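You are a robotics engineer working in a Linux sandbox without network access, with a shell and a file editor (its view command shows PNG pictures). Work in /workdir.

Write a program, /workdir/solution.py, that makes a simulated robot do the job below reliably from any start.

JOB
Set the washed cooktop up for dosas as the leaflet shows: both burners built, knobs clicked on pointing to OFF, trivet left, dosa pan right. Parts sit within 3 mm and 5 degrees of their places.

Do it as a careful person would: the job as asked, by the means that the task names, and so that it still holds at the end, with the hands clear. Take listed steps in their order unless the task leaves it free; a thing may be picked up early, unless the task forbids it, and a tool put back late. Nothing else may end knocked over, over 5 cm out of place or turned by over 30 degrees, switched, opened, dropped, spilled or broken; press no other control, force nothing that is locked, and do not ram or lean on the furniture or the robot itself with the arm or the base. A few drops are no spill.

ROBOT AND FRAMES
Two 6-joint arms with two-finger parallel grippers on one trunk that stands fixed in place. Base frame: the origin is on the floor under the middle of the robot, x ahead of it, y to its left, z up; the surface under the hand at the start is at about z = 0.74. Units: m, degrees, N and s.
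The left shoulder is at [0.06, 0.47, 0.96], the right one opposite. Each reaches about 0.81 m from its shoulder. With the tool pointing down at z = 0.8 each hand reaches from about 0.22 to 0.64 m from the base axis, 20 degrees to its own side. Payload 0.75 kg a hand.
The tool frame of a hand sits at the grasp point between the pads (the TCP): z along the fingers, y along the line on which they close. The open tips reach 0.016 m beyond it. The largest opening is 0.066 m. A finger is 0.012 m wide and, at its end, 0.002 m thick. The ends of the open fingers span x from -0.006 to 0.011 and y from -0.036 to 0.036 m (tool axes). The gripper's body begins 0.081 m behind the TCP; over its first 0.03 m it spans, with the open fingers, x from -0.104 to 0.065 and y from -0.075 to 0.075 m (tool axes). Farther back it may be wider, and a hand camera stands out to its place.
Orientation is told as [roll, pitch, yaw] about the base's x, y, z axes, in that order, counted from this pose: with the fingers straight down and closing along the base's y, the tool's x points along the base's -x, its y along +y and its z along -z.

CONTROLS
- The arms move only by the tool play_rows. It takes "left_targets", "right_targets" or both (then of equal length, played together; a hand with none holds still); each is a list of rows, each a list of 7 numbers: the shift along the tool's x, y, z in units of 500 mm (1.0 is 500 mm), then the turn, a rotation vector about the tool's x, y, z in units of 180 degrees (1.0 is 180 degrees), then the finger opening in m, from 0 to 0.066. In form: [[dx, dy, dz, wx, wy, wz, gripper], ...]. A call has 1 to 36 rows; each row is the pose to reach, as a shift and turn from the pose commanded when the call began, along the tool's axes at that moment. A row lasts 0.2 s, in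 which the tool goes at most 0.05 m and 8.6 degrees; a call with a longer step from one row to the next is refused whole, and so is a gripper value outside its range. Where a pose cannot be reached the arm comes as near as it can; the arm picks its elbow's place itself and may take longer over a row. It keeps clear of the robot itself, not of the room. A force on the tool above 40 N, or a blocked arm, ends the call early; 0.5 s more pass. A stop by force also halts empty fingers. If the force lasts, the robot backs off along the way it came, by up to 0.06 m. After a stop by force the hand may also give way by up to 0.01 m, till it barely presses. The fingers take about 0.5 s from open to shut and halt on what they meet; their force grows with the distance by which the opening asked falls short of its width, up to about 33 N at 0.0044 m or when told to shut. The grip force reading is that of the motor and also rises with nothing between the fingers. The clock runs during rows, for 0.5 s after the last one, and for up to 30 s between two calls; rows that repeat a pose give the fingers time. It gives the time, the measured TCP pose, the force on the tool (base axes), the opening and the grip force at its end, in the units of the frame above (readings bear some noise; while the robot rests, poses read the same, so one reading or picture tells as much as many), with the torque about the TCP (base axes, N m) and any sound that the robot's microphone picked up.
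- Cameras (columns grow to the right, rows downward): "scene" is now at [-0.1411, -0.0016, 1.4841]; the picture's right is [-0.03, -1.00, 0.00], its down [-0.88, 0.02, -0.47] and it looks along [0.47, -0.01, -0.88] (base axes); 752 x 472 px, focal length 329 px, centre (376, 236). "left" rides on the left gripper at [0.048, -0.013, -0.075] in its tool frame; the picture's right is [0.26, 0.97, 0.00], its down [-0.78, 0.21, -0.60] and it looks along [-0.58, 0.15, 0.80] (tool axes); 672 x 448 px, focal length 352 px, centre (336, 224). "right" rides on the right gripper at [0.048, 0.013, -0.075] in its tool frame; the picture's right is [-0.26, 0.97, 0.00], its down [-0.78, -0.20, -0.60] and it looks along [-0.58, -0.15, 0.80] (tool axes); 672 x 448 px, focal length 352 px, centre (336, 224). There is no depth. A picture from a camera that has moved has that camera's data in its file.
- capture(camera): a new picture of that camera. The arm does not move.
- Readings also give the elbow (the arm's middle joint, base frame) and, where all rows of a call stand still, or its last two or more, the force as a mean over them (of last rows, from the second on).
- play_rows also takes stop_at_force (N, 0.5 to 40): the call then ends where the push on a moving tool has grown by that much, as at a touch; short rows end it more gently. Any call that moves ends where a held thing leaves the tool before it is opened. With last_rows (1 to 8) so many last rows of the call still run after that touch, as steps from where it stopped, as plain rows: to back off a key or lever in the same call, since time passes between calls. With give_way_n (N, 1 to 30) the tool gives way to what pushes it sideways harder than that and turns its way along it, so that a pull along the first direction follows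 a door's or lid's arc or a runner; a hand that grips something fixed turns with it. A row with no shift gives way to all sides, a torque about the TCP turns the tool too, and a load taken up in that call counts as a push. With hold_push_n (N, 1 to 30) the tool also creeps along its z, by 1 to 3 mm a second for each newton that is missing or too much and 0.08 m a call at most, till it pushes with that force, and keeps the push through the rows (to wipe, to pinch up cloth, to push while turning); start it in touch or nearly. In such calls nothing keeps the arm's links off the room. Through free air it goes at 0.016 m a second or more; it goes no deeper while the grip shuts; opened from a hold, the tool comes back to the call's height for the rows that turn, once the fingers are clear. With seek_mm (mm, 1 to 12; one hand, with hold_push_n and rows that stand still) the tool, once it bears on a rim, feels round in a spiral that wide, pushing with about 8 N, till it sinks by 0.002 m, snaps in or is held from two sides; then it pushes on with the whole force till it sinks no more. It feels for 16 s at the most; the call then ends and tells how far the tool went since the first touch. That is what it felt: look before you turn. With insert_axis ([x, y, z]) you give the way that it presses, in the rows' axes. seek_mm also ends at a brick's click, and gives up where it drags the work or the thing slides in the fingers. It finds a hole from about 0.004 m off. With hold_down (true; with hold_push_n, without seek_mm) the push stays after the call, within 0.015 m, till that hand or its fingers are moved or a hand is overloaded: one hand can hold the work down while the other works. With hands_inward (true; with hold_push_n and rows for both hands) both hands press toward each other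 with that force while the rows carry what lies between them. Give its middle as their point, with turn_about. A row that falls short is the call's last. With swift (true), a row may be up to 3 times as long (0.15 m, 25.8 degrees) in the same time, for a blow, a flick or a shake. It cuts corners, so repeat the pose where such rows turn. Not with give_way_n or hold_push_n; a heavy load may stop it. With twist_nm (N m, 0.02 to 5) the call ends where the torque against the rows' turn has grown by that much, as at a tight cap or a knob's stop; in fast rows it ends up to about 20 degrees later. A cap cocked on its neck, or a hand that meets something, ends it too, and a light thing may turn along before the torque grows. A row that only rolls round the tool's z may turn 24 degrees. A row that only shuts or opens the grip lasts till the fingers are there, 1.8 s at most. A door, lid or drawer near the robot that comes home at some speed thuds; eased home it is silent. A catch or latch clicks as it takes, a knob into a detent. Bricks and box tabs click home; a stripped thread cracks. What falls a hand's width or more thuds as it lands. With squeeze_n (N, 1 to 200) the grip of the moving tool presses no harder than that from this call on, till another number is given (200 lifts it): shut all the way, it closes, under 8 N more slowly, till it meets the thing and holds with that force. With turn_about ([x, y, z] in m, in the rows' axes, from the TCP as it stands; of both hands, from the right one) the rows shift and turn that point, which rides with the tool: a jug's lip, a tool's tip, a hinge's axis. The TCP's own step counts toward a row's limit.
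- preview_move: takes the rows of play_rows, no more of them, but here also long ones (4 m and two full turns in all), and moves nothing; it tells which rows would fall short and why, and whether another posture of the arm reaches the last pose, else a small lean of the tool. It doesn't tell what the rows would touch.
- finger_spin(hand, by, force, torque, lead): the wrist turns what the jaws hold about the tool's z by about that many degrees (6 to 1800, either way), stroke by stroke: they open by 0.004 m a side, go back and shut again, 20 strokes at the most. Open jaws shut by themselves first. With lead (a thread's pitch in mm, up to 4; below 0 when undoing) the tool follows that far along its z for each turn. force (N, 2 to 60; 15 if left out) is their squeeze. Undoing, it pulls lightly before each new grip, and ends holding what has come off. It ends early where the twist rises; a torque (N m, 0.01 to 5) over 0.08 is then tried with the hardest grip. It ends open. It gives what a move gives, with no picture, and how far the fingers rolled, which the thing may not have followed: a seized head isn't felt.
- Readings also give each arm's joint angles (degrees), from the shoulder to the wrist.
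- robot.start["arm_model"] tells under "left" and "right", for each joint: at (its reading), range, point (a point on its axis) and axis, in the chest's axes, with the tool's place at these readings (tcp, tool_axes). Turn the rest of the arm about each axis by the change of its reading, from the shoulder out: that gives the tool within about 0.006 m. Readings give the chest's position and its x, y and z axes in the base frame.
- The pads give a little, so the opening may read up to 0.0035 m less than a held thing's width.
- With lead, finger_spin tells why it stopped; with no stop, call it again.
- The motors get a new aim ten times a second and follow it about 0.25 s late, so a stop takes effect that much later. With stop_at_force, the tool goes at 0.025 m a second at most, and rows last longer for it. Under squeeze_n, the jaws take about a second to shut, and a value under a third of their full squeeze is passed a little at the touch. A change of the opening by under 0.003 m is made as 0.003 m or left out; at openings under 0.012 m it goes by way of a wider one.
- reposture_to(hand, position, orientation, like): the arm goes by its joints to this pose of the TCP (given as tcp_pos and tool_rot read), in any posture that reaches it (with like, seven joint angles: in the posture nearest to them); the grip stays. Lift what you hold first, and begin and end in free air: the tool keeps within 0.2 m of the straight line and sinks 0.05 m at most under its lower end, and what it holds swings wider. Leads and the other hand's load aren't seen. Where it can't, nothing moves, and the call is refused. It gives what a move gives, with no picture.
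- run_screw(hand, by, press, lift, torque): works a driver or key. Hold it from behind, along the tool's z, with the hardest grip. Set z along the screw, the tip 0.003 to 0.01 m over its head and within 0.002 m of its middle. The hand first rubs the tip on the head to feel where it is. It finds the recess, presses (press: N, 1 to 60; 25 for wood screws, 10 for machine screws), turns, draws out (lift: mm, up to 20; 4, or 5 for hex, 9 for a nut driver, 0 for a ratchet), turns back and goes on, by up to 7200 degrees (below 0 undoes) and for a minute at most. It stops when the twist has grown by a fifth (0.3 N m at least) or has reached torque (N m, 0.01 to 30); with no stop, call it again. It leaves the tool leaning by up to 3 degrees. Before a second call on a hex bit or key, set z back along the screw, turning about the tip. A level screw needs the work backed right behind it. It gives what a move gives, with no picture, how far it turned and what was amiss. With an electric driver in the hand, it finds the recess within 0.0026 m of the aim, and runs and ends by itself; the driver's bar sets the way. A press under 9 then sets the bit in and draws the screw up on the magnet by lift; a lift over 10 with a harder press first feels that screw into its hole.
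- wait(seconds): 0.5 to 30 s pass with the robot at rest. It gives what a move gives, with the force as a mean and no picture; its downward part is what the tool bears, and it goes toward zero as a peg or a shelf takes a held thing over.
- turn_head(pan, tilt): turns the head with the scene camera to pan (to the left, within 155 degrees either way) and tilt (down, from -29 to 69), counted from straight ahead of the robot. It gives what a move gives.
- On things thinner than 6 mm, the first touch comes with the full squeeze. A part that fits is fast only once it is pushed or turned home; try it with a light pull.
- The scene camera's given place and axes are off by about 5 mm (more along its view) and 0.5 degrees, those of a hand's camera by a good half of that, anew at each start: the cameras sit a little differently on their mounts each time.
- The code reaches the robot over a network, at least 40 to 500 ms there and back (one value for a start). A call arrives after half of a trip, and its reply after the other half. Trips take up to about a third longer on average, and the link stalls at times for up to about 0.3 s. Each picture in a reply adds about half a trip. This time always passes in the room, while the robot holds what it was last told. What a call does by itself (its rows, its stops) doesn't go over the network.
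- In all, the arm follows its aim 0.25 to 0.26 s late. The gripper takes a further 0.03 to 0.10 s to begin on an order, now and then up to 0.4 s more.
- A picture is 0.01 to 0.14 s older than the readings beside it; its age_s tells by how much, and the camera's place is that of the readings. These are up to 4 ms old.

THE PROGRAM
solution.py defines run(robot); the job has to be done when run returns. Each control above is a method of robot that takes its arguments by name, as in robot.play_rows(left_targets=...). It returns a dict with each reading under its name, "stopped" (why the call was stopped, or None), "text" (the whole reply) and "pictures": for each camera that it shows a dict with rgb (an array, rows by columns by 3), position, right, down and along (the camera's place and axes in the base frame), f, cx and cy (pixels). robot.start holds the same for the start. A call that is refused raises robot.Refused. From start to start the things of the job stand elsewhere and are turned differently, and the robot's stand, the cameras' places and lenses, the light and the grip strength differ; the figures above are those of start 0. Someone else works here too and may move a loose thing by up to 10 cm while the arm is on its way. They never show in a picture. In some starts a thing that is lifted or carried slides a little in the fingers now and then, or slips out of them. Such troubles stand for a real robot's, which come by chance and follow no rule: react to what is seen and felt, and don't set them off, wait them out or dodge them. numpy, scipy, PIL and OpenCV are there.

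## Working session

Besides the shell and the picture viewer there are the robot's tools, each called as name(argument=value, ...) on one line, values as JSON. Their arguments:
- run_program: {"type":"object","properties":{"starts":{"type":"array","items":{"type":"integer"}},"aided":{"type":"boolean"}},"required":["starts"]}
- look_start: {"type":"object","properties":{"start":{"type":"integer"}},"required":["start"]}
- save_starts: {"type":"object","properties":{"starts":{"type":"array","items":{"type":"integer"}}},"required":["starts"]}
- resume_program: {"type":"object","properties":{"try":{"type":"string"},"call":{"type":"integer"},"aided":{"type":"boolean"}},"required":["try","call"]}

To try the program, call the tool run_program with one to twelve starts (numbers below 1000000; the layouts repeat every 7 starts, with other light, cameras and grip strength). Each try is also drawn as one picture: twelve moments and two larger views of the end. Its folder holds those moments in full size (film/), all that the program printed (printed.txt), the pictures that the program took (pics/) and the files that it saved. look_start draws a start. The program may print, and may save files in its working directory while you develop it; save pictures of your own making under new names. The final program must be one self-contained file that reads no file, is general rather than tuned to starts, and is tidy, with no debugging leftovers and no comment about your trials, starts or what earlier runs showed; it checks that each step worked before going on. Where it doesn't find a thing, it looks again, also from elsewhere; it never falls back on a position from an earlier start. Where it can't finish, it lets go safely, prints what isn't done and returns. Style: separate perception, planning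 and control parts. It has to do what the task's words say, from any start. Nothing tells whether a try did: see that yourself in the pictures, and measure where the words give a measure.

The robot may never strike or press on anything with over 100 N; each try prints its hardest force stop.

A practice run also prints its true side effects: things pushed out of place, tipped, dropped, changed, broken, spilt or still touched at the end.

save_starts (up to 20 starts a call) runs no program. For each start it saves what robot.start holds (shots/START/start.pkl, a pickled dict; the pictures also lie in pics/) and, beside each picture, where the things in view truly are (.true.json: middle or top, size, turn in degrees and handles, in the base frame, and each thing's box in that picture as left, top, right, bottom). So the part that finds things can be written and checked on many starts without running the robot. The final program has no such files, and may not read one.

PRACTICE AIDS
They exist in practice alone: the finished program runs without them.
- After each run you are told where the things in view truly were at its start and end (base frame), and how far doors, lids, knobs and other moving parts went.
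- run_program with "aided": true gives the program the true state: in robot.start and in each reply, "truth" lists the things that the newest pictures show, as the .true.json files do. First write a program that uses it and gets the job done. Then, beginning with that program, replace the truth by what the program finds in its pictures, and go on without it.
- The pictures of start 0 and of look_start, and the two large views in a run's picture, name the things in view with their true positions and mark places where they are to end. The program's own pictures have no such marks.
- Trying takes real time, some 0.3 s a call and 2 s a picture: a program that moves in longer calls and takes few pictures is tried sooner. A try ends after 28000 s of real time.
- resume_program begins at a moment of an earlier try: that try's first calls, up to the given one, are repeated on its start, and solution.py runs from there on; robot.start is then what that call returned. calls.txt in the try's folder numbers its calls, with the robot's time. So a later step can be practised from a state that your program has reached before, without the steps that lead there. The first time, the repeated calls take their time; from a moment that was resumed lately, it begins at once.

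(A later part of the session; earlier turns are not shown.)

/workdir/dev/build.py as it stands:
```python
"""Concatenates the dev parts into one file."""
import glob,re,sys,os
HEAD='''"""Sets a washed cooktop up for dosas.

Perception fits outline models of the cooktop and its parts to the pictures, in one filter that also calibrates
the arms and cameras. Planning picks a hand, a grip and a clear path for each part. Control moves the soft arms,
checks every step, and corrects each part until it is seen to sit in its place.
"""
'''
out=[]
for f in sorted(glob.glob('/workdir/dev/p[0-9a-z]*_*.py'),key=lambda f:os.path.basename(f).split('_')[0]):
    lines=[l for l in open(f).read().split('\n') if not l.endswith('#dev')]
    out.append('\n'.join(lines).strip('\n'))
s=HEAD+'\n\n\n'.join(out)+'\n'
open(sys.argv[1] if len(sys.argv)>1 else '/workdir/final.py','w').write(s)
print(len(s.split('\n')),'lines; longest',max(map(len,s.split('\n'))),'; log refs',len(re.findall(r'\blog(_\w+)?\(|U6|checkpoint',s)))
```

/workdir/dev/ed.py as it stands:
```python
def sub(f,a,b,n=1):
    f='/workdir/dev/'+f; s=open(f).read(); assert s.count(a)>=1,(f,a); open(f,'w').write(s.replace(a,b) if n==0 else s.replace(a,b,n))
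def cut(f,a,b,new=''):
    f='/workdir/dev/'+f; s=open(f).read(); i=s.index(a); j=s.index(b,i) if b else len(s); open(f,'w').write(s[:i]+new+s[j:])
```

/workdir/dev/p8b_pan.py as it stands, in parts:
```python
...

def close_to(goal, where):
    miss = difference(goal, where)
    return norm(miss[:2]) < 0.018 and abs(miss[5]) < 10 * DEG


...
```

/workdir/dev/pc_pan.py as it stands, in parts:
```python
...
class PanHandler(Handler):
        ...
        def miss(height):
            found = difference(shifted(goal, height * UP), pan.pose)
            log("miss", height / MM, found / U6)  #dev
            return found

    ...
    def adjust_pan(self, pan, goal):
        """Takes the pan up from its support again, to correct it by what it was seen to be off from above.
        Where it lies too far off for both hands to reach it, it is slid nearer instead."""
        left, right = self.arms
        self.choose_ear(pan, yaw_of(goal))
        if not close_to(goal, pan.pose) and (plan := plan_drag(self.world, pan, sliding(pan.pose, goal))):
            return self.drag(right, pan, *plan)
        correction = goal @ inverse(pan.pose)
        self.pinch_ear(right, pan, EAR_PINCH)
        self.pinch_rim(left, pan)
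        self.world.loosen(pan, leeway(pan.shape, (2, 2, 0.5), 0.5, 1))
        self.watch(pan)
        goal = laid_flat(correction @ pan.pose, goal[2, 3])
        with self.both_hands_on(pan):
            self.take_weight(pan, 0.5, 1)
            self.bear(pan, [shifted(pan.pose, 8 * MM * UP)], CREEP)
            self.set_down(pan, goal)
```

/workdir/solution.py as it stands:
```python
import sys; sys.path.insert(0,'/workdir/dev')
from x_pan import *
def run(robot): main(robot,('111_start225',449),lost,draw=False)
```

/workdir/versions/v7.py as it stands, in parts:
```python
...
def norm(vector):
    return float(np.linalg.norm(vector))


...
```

```bash
cd /workdir; cp versions/v7.py solution.py; grep -v "settle\|sighting\|short\|CHECKPOINT\|  fit\|borne\|by \|miss " runs/116_start225/log.txt | cut -c1-200 | head -40
```

```text
[452 1066s] MISSING dosa pan [ 581.27 -187.55  867.51]
[456 1079s] found Pan [ 568.18 -122.3   867.27] 95.1 0.468 1.17 False
[458 1082s] MISFIT right dosa pan [-64.11  15.7   -0.47] lean 0.83 yaw -19.9
[458 1082s] TRUTH left Pan [ 572. -116.  879.] z [848. 909.] yaw -87 tilt 6 | est-true [-3.44 -6.52  0.97] dyaw 1.93 lean 0.777
[460 1087s] WIDER dosa pan 0
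[460 1087s] TRUTH wider Pan [ 572. -116.  879.] z [848. 909.] yaw -87 tilt 6 | est-true [-6.58 -2.99  3.85] dyaw 1.03 lean 4.1
[464 1095s] at grip [ 1.5  -1.45  1.89  0.01  0.16  0.01] dz -2.42
[465 1096s] rim gap 4.8
[467 1100s] wanted [ 581.3  -187.46  867.42] -65.2 got [ 563.03 -181.06  869.37] -63.8 True
[467 1100s] TRUTH dragged Pan [ 572. -171.  879.] z [866. 892.] yaw -60 tilt 0 | est-true [ -8.85 -10.01   3.37] dyaw -3.8 lean 0.565
[474 1112s] MISFIT right dosa pan [-18.27  -5.59   0.34] lean 0.429 yaw 4.62
[474 1112s] TRUTH left Pan [ 572. -171.  879.] z [866. 892.] yaw -60 tilt 0 | est-true [-3.49 -2.51  1.81] dyaw -0.584 lean 0.444
[479 1126s] at grip [ 0.36  0.5   0.13 -0.55  0.04  0.25] dz -0.458
[480 1128s] rim gap 4.4
[482 1130s] wanted [ 581.23 -187.65  867.45] -65.2 got [ 567.14 -173.01  867.92] -63.1 True
[482 1130s] TRUTH dragged Pan [ 576. -173.  879.] z [866. 892.] yaw -64 tilt 0 | est-true [-8.88 -0.06  1.92] dyaw 0.919 lean 0.276
[489 1144s] MISFIT right dosa pan [-14.53  -3.46   0.4 ] lean 0.47 yaw 1.41
[489 1144s] TRUTH left Pan [ 576. -173.  879.] z [866. 892.] yaw -64 tilt 0 | est-true [-4.13 -3.2   1.96] dyaw 0.197 lean 0.459
[494 1158s] at ear [-0.21 -0.15 -0.95  0.17 -0.16  0.14]
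[495 1160s] ear gap 4.1
[498 1168s] TRUTH join Pan [ 576. -173.  879.] z [866. 892.] yaw -64 tilt 0 | est-true [-4.4  -2.99  1.59] dyaw 0.22 lean 0.468
[500 1174s] at rim [ 0.5  -0.14 -0.65  0.28  0.1  -0.05]
[501 1175s] rim gap 6.5
[505 1179s] TRUTH weight Pan [ 576. -175.  880.] z [866. 894.] yaw -64 tilt 0 | est-true [-3.97 -2.6   1.62] dyaw 0.389 lean 0.71
[522 1197s] TRUTH weight Pan [ 585. -186.  879.] z [866. 892.] yaw -65 tilt 0 | est-true [-3.95 -2.7   0.87] dyaw -0.145 lean 0.298
[523 1197s] TRUTH rest Pan [ 585. -186.  879.] z [866. 892.] yaw -65 tilt 0 | est-true [-3.95 -2.7   0.87] dyaw -0.145 lean 0.298
[529 1220s] MISFIT right dosa pan [ 0.78 -0.14  0.15] lean 0.532 yaw -0.451
[529 1220s] TRUTH left Pan [ 585. -186.  879.] z [866. 892.] yaw -65 tilt 0 | est-true [-3.81 -2.43  1.42] dyaw -0.652 lean 0.539
[532 1231s] MISFIT left trivet [-0.58 -0.15 -0.05] lean 0.371 yaw 0.0205
[532 1231s] TRUTH left Trivet [585.  86. 866.] z [861. 870.] yaw -90 tilt 0 | est-true [-3.23 -3.01  1.94] dyaw -0.191 lean 0.41
```

```bash
cd /workdir/dev; python3 - <<'E'
from ed import *
sub('p8b_pan.py','def close_to(goal, where):','def close_to(goal, where, distance=0.018):')
sub('p8b_pan.py','return norm(miss[:2]) < 0.018 and','return norm(miss[:2]) < distance and')
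sub('pc_pan.py','if not close_to(goal, pan.pose) and','if not close_to(goal, pan.pose, 0.027) and')
E
cd ..; python3 dev/build.py /workdir/solution.py; cp solution.py versions/v8.py; diff versions/v7.py versions/v8.py | grep -c '^[<>]'; python3 -c "import ast;ast.parse(open('solution.py').read())"; python3 -c "import solution"
```

```text
2997 lines; longest 120 ; log refs 0
133
```

run_program(starts=[236,237,238,239,240,241,242,243,244,245,246,247])

```text
start 236: the program ran to its end; ended at 1199 s after 459 calls; force stops 0; side effects: none; picture: runs/117_start236/film.png
truly, at the start (base frame, m): burner cup middle [0.348, 0.085, 0.776], turned -108.0 degrees; washed drip tray middle [0.288, 0.23, 0.747], turned -90.0 degrees; brass burner crown middle [0.341, -0.128, 0.748], turned -126.0 degrees; washed pan support middle [0.613, 0.321, 0.755], turned -93.0 degrees; burner cup middle [0.327, -0.003, 0.776], turned -108.0 degrees; washed drip tray middle [0.299, -0.509, 0.747], turned -105.0 degrees; brass burner crown middle [0.226, -0.068, 0.748], turned -88.0 degrees; washed pan support middle [0.345, 0.455, 0.755], turned -40.0 degrees; washed trivet middle [0.281, -0.291, 0.745], turned -87.0 degrees; washed dosa pan middle [0.624, -0.47, 0.753], turned -6.0 degrees; cooktop knob middle [0.219, 0.051, 0.756], turned -21.0 degrees; cooktop knob middle [0.247, -0.145, 0.756], turned 176.0 degrees
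truly, at the end (base frame, m): burner cup middle [0.585, 0.084, 0.8], turned -147.0 degrees; washed drip tray middle [0.584, 0.086, 0.83], turned -59.0 degrees; washed pan support middle [0.584, -0.186, 0.85], turned -135.0 degrees; washed drip tray middle [0.585, -0.185, 0.83], turned 76.0 degrees; brass burner crown middle [0.585, 0.084, 0.838], turned 32.0 degrees; washed pan support middle [0.585, 0.085, 0.85], turned 135.0 degrees; washed trivet middle [0.586, 0.085, 0.866], turned -89.0 degrees; washed dosa pan middle [0.585, -0.185, 0.879], turned -65.0 degrees; cooktop knob middle [0.419, 0.085, 0.853], turned -89.0 degrees; cooktop knob middle [0.419, -0.185, 0.853], turned -90.0 degrees
The cooktop is set up for dosas.

start 237: the program ran to its end; ended at 1203 s after 440 calls; force stops 0; side effects: none; picture: runs/117_start237/film.png
truly, at the start (base frame, m): burner cup middle [0.317, 0.074, 0.776], turned -100.0 degrees; washed drip tray middle [0.285, 0.223, 0.747], turned -89.0 degrees; brass burner crown middle [0.335, -0.155, 0.748], turned -97.0 degrees; washed pan support middle [0.674, 0.35, 0.755], turned -76.0 degrees; burner cup middle [0.337, -0.024, 0.776], turned -91.0 degrees; washed drip tray middle [0.31, -0.475, 0.747], turned -91.0 degrees; brass burner crown middle [0.25, -0.068, 0.748], turned -85.0 degrees; washed pan support middle [0.378, 0.457, 0.755], turned -51.0 degrees; washed trivet middle [0.244, -0.286, 0.745], turned -89.0 degrees; washed dosa pan middle [0.652, -0.515, 0.753], turned 23.0 degrees; cooktop knob middle [0.232, 0.055, 0.756], turned -71.0 degrees; cooktop knob middle [0.241, -0.171, 0.756], turned -179.0 degrees
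truly, at the end (base frame, m): burner cup middle [0.585, 0.085, 0.8], turned -140.0 degrees; washed drip tray middle [0.586, 0.085, 0.83], turned -70.0 degrees; washed pan support middle [0.585, -0.186, 0.85], turned -135.0 degrees; washed drip tray middle [0.586, -0.186, 0.83], turned 77.0 degrees; brass burner crown middle [0.585, 0.086, 0.838], turned 5.0 degrees; washed pan support middle [0.586, 0.083, 0.85], turned 135.0 degrees; washed trivet middle [0.585, 0.084, 0.866], turned -90.0 degrees; washed dosa pan middle [0.584, -0.185, 0.879], turned -65.0 degrees; cooktop knob middle [0.419, 0.085, 0.853], turned -91.0 degrees; cooktop knob middle [0.419, -0.185, 0.853], turned -91.0 degrees
The cooktop is set up for dosas.

start 238: the program ran to its end; ended at 1304 s after 480 calls; force stops 0; side effects: none; picture: runs/117_start238/film.png
truly, at the start (base frame, m): burner cup middle [0.351, 0.064, 0.777], turned -77.0 degrees; washed drip tray middle [0.29, 0.223, 0.747], turned -92.0 degrees; brass burner crown middle [0.352, -0.12, 0.748], turned -120.0 degrees; washed pan support middle [0.586, 0.337, 0.755], turned -59.0 degrees; burner cup middle [0.34, -0.023, 0.776], turned -108.0 degrees; washed drip tray middle [0.32, -0.55, 0.747], turned -99.0 degrees; brass burner crown middle [0.257, -0.074, 0.748], turned -92.0 degrees; washed pan support middle [0.412, 0.473, 0.755], turned -39.0 degrees; washed trivet middle [0.291, -0.299, 0.745], turned -61.0 degrees; washed dosa pan middle [0.672, -0.513, 0.753], turned 2.0 degrees; cooktop knob middle [0.249, 0.061, 0.756], turned -29.0 degrees; cooktop knob middle [0.233, -0.158, 0.756], turned -165.0 degrees
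truly, at the end (base frame, m): burner cup middle [0.585, 0.085, 0.8], turned -128.0 degrees; washed drip tray middle [0.586, 0.086, 0.83], turned -127.0 degrees; washed pan support middle [0.585, -0.185, 0.85], turned -45.0 degrees; washed drip tray middle [0.585, -0.186, 0.83], turned 107.0 degrees; brass burner crown middle [0.585, 0.084, 0.838], turned -25.0 degrees; washed pan support middle [0.585, 0.084, 0.85], turned 135.0 degrees; washed trivet middle [0.585, 0.085, 0.866], turned -90.0 degrees; washed dosa pan middle [0.583, -0.185, 0.879], turned -66.0 degrees; cooktop knob middle [0.419, 0.085, 0.853], turned -91.0 degrees; cooktop knob middle [0.419, -0.185, 0.853], turned -90.0 degrees
The cooktop is set up for dosas.

start 239: the program ran to its end; ended at 1291 s after 520 calls; force stops 0; side effects: none; picture: runs/117_start239/film.png
truly, at the start (base frame, m): burner cup middle [0.344, 0.085, 0.776], turned -83.0 degrees; washed drip tray middle [0.289, 0.223, 0.747], turned -90.0 degrees; brass burner crown middle [0.353, -0.101, 0.748], turned -107.0 degrees; washed pan support middle [0.608, 0.325, 0.755], turned -50.0 degrees; burner cup middle [0.347, -0.003, 0.776], turned -85.0 degrees; washed drip tray middle [0.308, -0.495, 0.747], turned -98.0 degrees; brass burner crown middle [0.241, -0.068, 0.748], turned -107.0 degrees; washed pan support middle [0.329, 0.466, 0.755], turned -42.0 degrees; washed trivet middle [0.339, -0.311, 0.745], turned -91.0 degrees; washed dosa pan middle [0.62, -0.458, 0.753], turned -3.0 degrees; cooktop knob middle [0.235, 0.076, 0.756], turned -50.0 degrees; cooktop knob middle [0.351, -0.191, 0.756], turned -138.0 degrees
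truly, at the end (base frame, m): burner cup middle [0.586, 0.085, 0.8], turned -124.0 degrees; washed drip tray middle [0.586, 0.085, 0.83], turned -70.0 degrees; washed pan support middle [0.584, -0.185, 0.85], turned 45.0 degrees; washed drip tray middle [0.584, -0.185, 0.83], turned 59.0 degrees; brass burner crown middle [0.585, 0.084, 0.838], turned 12.0 degrees; washed pan support middle [0.586, 0.084, 0.85], turned 135.0 degrees; washed trivet middle [0.586, 0.085, 0.866], turned -90.0 degrees; washed dosa pan middle [0.585, -0.186, 0.879], turned -65.0 degrees; cooktop knob middle [0.419, 0.085, 0.853], turned -90.0 degrees; cooktop knob middle [0.419, -0.185, 0.853], turned -90.0 degrees
The cooktop is set up for dosas.

start 240: the program ran to its end; ended at 1298 s after 503 calls; force stops 0; side effects: none; picture: runs/117_start240/film.png
truly, at the start (base frame, m): burner cup middle [0.385, 0.119, 0.776], turned -100.0 degrees; washed drip tray middle [0.328, 0.26, 0.747], turned -88.0 degrees; brass burner crown middle [0.384, -0.092, 0.748], turned -91.0 degrees; washed pan support middle [0.646, 0.378, 0.755], turned -80.0 degrees; burner cup middle [0.39, 0.034, 0.776], turned -87.0 degrees; washed drip tray middle [0.327, -0.429, 0.747], turned -85.0 degrees; brass burner crown middle [0.261, -0.017, 0.748], turned -84.0 degrees; washed pan support middle [0.396, 0.511, 0.755], turned -36.0 degrees; washed trivet middle [0.314, -0.242, 0.745], turned -110.0 degrees; washed dosa pan middle [0.644, -0.43, 0.753], turned -12.0 degrees; cooktop knob middle [0.3, 0.107, 0.756], turned -21.0 degrees; cooktop knob middle [0.289, -0.121, 0.756], turned -160.0 degrees
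truly, at the end (base frame, m): burner cup middle [0.635, 0.135, 0.8], turned -129.0 degrees; washed drip tray middle [0.636, 0.135, 0.83], turned 61.0 degrees; washed pan support middle [0.635, -0.135, 0.85], turned -135.0 degrees; washed drip tray middle [0.635, -0.136, 0.83], turned -36.0 degrees; brass burner crown middle [0.635, 0.135, 0.838], turned 26.0 degrees; washed pan support middle [0.635, 0.135, 0.85], turned 135.0 degrees; washed trivet middle [0.635, 0.135, 0.866], turned -90.0 degrees; washed dosa pan middle [0.634, -0.136, 0.879], turned -65.0 degrees; cooktop knob middle [0.469, 0.135, 0.853], turned -90.0 degrees; cooktop knob middle [0.469, -0.135, 0.853], turned -90.0 degrees
The cooktop is set up for dosas.

start 241: the program ran to its end; ended at 1273 s after 503 calls; force stops 0; side effects: none; picture: runs/117_start241/film.png
truly, at the start (base frame, m): burner cup middle [0.321, 0.06, 0.776], turned -89.0 degrees; washed drip tray middle [0.28, 0.222, 0.747], turned -91.0 degrees; brass burner crown middle [0.354, -0.118, 0.748], turned -124.0 degrees; washed pan support middle [0.704, 0.391, 0.755], turned -58.0 degrees; burner cup middle [0.351, -0.016, 0.777], turned -91.0 degrees; washed drip tray middle [0.287, -0.525, 0.747], turned -97.0 degrees; brass burner crown middle [0.229, -0.074, 0.748], turned -80.0 degrees; washed pan support middle [0.37, 0.474, 0.755], turned -35.0 degrees; washed trivet middle [0.28, -0.293, 0.745], turned -90.0 degrees; washed dosa pan middle [0.615, -0.484, 0.753], turned -17.0 degrees; cooktop knob middle [0.237, 0.041, 0.756], turned -27.0 degrees; cooktop knob middle [0.232, -0.176, 0.756], turned -172.0 degrees
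truly, at the end (base frame, m): burner cup middle [0.585, 0.085, 0.8], turned -109.0 degrees; washed drip tray middle [0.586, 0.085, 0.83], turned -62.0 degrees; washed pan support middle [0.585, -0.186, 0.85], turned -135.0 degrees; washed drip tray middle [0.586, -0.185, 0.83], turned 74.0 degrees; brass burner crown middle [0.586, 0.085, 0.838], turned 38.0 degrees; washed pan support middle [0.586, 0.084, 0.85], turned 135.0 degrees; washed trivet middle [0.586, 0.086, 0.866], turned -90.0 degrees; washed dosa pan middle [0.583, -0.186, 0.879], turned -65.0 degrees; cooktop knob middle [0.419, 0.085, 0.853], turned -89.0 degrees; cooktop knob middle [0.419, -0.185, 0.853], turned -90.0 degrees
The cooktop is set up for dosas.

start 242: the program ran to its end; ended at 1209 s after 479 calls; force stops 0; side effects: none; picture: runs/117_start242/film.png
truly, at the start (base frame, m): burner cup middle [0.372, 0.129, 0.776], turned -101.0 degrees; washed drip tray middle [0.322, 0.268, 0.747], turned -90.0 degrees; brass burner crown middle [0.375, -0.067, 0.748], turned -125.0 degrees; washed pan support middle [0.702, 0.396, 0.755], turned -62.0 degrees; burner cup middle [0.375, 0.034, 0.776], turned -85.0 degrees; washed drip tray middle [0.336, -0.459, 0.747], turned -90.0 degrees; brass burner crown middle [0.288, -0.023, 0.748], turned -95.0 degrees; washed pan support middle [0.4, 0.527, 0.755], turned -42.0 degrees; washed trivet middle [0.293, -0.246, 0.745], turned -95.0 degrees; washed dosa pan middle [0.648, -0.463, 0.753], turned 7.0 degrees; cooktop knob middle [0.291, 0.063, 0.756], turned -36.0 degrees; cooktop knob middle [0.272, -0.107, 0.756], turned -175.0 degrees
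truly, at the end (base frame, m): burner cup middle [0.635, 0.135, 0.8], turned -131.0 degrees; washed drip tray middle [0.634, 0.134, 0.83], turned 61.0 degrees; washed pan support middle [0.635, -0.135, 0.85], turned -135.0 degrees; washed drip tray middle [0.636, -0.135, 0.83], turned -17.0 degrees; brass burner crown middle [0.636, 0.135, 0.838], turned -45.0 degrees; washed pan support middle [0.636, 0.134, 0.85], turned 135.0 degrees; washed trivet middle [0.637, 0.135, 0.866], turned -90.0 degrees; washed dosa pan middle [0.635, -0.136, 0.879], turned -65.0 degrees; cooktop knob middle [0.469, 0.135, 0.853], turned -89.0 degrees; cooktop knob middle [0.469, -0.135, 0.853], turned -92.0 degrees
The cooktop is set up for dosas.

start 243: the program ran to its end; ended at 1235 s after 433 calls; force stops 0; side effects: none; picture: runs/117_start243/film.png
truly, at the start (base frame, m): burner cup middle [0.348, 0.085, 0.776], turned -108.0 degrees; washed drip tray middle [0.288, 0.23, 0.747], turned -90.0 degrees; brass burner crown middle [0.341, -0.128, 0.748], turned -126.0 degrees; washed pan support middle [0.613, 0.321, 0.755], turned -93.0 degrees; burner cup middle [0.327, -0.003, 0.776], turned -108.0 degrees; washed drip tray middle [0.299, -0.509, 0.747], turned -105.0 degrees; brass burner crown middle [0.226, -0.068, 0.748], turned -88.0 degrees; washed pan support middle [0.345, 0.455, 0.755], turned -40.0 degrees; washed trivet middle [0.281, -0.291, 0.745], turned -87.0 degrees; washed dosa pan middle [0.624, -0.47, 0.753], turned -6.0 degrees; cooktop knob middle [0.219, 0.051, 0.756], turned -21.0 degrees; cooktop knob middle [0.247, -0.145, 0.756], turned 176.0 degrees
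truly, at the end (base frame, m): burner cup middle [0.585, 0.085, 0.8], turned -148.0 degrees; washed drip tray middle [0.586, 0.085, 0.83], turned -60.0 degrees; washed pan support middle [0.584, -0.186, 0.85], turned -135.0 degrees; washed drip tray middle [0.583, -0.185, 0.83], turned -76.0 degrees; brass burner crown middle [0.585, 0.085, 0.838], turned 32.0 degrees; washed pan support middle [0.585, 0.085, 0.85], turned 135.0 degrees; washed trivet middle [0.586, 0.086, 0.866], turned -90.0 degrees; washed dosa pan middle [0.586, -0.185, 0.879], turned -65.0 degrees; cooktop knob middle [0.419, 0.085, 0.853], turned -89.0 degrees; cooktop knob middle [0.419, -0.185, 0.853], turned -92.0 degrees
The cooktop is set up for dosas.

start 244: the program ran to its end; ended at 1141 s after 457 calls; force stops 0; side effects: none; picture: runs/117_start244/film.png
truly, at the start (base frame, m): burner cup middle [0.317, 0.074, 0.776], turned -100.0 degrees; washed drip tray middle [0.285, 0.223, 0.747], turned -89.0 degrees; brass burner crown middle [0.335, -0.155, 0.748], turned -97.0 degrees; washed pan support middle [0.674, 0.35, 0.755], turned -76.0 degrees; burner cup middle [0.337, -0.024, 0.776], turned -91.0 degrees; washed drip tray middle [0.31, -0.475, 0.747], turned -91.0 degrees; brass burner crown middle [0.25, -0.068, 0.748], turned -85.0 degrees; washed pan support middle [0.378, 0.457, 0.755], turned -51.0 degrees; washed trivet middle [0.244, -0.286, 0.745], turned -89.0 degrees; washed dosa pan middle [0.652, -0.515, 0.753], turned 23.0 degrees; cooktop knob middle [0.232, 0.055, 0.756], turned -71.0 degrees; cooktop knob middle [0.241, -0.171, 0.756], turned -179.0 degrees
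truly, at the end (base frame, m): burner cup middle [0.585, 0.085, 0.8], turned -140.0 degrees; washed drip tray middle [0.585, 0.084, 0.83], turned -91.0 degrees; washed pan support middle [0.585, -0.186, 0.85], turned -135.0 degrees; washed drip tray middle [0.585, -0.186, 0.83], turned 77.0 degrees; brass burner crown middle [0.585, 0.084, 0.838], turned 26.0 degrees; washed pan support middle [0.585, 0.085, 0.85], turned 135.0 degrees; washed trivet middle [0.586, 0.085, 0.866], turned -90.0 degrees; washed dosa pan middle [0.584, -0.185, 0.879], turned -65.0 degrees; cooktop knob middle [0.419, 0.085, 0.853], turned -89.0 degrees; cooktop knob middle [0.419, -0.185, 0.853], turned -91.0 degrees
The cooktop is set up for dosas.

start 245: the program ran to its end; ended at 1236 s after 452 calls; force stops 0; side effects: none; picture: runs/117_start245/film.png
truly, at the start (base frame, m): burner cup middle [0.351, 0.064, 0.777], turned -77.0 degrees; washed drip tray middle [0.29, 0.222, 0.747], turned -92.0 degrees; brass burner crown middle [0.352, -0.121, 0.748], turned -120.0 degrees; washed pan support middle [0.586, 0.337, 0.755], turned -59.0 degrees; burner cup middle [0.34, -0.023, 0.776], turned -108.0 degrees; washed drip tray middle [0.32, -0.55, 0.747], turned -99.0 degrees; brass burner crown middle [0.257, -0.075, 0.748], turned -92.0 degrees; washed pan support middle [0.412, 0.473, 0.755], turned -39.0 degrees; washed trivet middle [0.291, -0.299, 0.745], turned -61.0 degrees; washed dosa pan middle [0.672, -0.513, 0.753], turned 2.0 degrees; cooktop knob middle [0.249, 0.061, 0.756], turned -30.0 degrees; cooktop knob middle [0.232, -0.158, 0.756], turned -165.0 degrees
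truly, at the end (base frame, m): burner cup middle [0.586, 0.085, 0.8], turned -117.0 degrees; washed drip tray middle [0.585, 0.086, 0.83], turned -93.0 degrees; washed pan support middle [0.585, -0.185, 0.85], turned -45.0 degrees; washed drip tray middle [0.585, -0.184, 0.83], turned 108.0 degrees; brass burner crown middle [0.585, 0.085, 0.838], turned -23.0 degrees; washed pan support middle [0.585, 0.084, 0.85], turned 135.0 degrees; washed trivet middle [0.585, 0.085, 0.866], turned -90.0 degrees; washed dosa pan middle [0.584, -0.185, 0.879], turned -66.0 degrees; cooktop knob middle [0.419, 0.085, 0.853], turned -90.0 degrees; cooktop knob middle [0.419, -0.185, 0.853], turned -90.0 degrees
The cooktop is set up for dosas.

start 246: the program ran to its end; ended at 1287 s after 487 calls; force stops 0; side effects: none; picture: runs/117_start246/film.png
truly, at the start (base frame, m): burner cup middle [0.344, 0.085, 0.776], turned -83.0 degrees; washed drip tray middle [0.289, 0.223, 0.747], turned -90.0 degrees; brass burner crown middle [0.353, -0.101, 0.748], turned -107.0 degrees; washed pan support middle [0.608, 0.325, 0.755], turned -50.0 degrees; burner cup middle [0.347, -0.003, 0.776], turned -85.0 degrees; washed drip tray middle [0.308, -0.495, 0.747], turned -98.0 degrees; brass burner crown middle [0.241, -0.068, 0.748], turned -107.0 degrees; washed pan support middle [0.329, 0.466, 0.755], turned -42.0 degrees; washed trivet middle [0.339, -0.311, 0.745], turned -91.0 degrees; washed dosa pan middle [0.62, -0.458, 0.753], turned -3.0 degrees; cooktop knob middle [0.235, 0.076, 0.756], turned -50.0 degrees; cooktop knob middle [0.351, -0.191, 0.756], turned -138.0 degrees
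truly, at the end (base frame, m): burner cup middle [0.585, 0.084, 0.8], turned 161.0 degrees; washed drip tray middle [0.586, 0.084, 0.83], turned -70.0 degrees; washed pan support middle [0.585, -0.186, 0.85], turned -45.0 degrees; washed drip tray middle [0.585, -0.185, 0.83], turned -176.0 degrees; brass burner crown middle [0.585, 0.084, 0.838], turned 12.0 degrees; washed pan support middle [0.585, 0.084, 0.85], turned 136.0 degrees; washed trivet middle [0.585, 0.086, 0.866], turned -91.0 degrees; washed dosa pan middle [0.584, -0.186, 0.879], turned -65.0 degrees; cooktop knob middle [0.419, 0.085, 0.853], turned -89.0 degrees; cooktop knob middle [0.419, -0.185, 0.853], turned -90.0 degrees
The cooktop is set up for dosas.

start 247: the program ran to its end; ended at 1366 s after 477 calls; force stops 0; side effects: none; picture: runs/117_start247/film.png
truly, at the start (base frame, m): burner cup middle [0.385, 0.119, 0.776], turned -100.0 degrees; washed drip tray middle [0.328, 0.26, 0.747], turned -88.0 degrees; brass burner crown middle [0.384, -0.092, 0.748], turned -91.0 degrees; washed pan support middle [0.646, 0.378, 0.755], turned -80.0 degrees; burner cup middle [0.39, 0.034, 0.776], turned -87.0 degrees; washed drip tray middle [0.327, -0.429, 0.747], turned -85.0 degrees; brass burner crown middle [0.261, -0.017, 0.748], turned -84.0 degrees; washed pan support middle [0.396, 0.511, 0.755], turned -36.0 degrees; washed trivet middle [0.314, -0.242, 0.745], turned -110.0 degrees; washed dosa pan middle [0.644, -0.43, 0.753], turned -12.0 degrees; cooktop knob middle [0.3, 0.107, 0.756], turned -21.0 degrees; cooktop knob middle [0.289, -0.121, 0.756], turned -160.0 degrees
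truly, at the end (base frame, m): burner cup middle [0.635, 0.135, 0.8], turned -131.0 degrees; washed drip tray middle [0.635, 0.134, 0.83], turned 60.0 degrees; washed pan support middle [0.635, -0.136, 0.85], turned -135.0 degrees; washed drip tray middle [0.634, -0.136, 0.83], turned -33.0 degrees; brass burner crown middle [0.634, 0.135, 0.838], turned 31.0 degrees; washed pan support middle [0.635, 0.134, 0.85], turned 135.0 degrees; washed trivet middle [0.636, 0.136, 0.866], turned -90.0 degrees; washed dosa pan middle [0.634, -0.134, 0.879], turned -66.0 degrees; cooktop knob middle [0.469, 0.135, 0.853], turned -90.0 degrees; cooktop knob middle [0.469, -0.135, 0.853], turned -92.0 degrees
The cooktop is set up for dosas.
```

```bash
cd /workdir; cmp solution.py versions/v8.py && cmp solution.py runs/117_start236/solution.py && echo "solution.py = v8 = the one that ran"; for d in runs/117_*; do echo "$d: $(cat $d/printed.txt | tr '\n' ' ')"; done; grep -n "open(\|pickle\|#dev\|log(\|truth\|import " solution.py
```

```text
solution.py = v8 = the one that ran
runs/117_start236: The cooktop is set up for dosas. 
runs/117_start237: The cooktop is set up for dosas. 
runs/117_start238: The cooktop is set up for dosas. 
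runs/117_start239: The cooktop is set up for dosas. 
runs/117_start240: The cooktop is set up for dosas. 
runs/117_start241: The cooktop is set up for dosas. 
runs/117_start242: The cooktop is set up for dosas. 
runs/117_start243: The cooktop is set up for dosas. 
runs/117_start244: The cooktop is set up for dosas. 
runs/117_start245: The cooktop is set up for dosas. 
runs/117_start246: The cooktop is set up for dosas. 
runs/117_start247: The cooktop is set up for dosas. 
7:import copy
8:import math
9:from contextlib import contextmanager, suppress
10:from dataclasses import dataclass, replace
11:from functools import cached_property, partial, reduce
12:from itertools import groupby, product
14:import cv2
15:import numpy as np
16:from scipy.linalg import block_diag
17:from scipy.spatial.transform import Rotation
```

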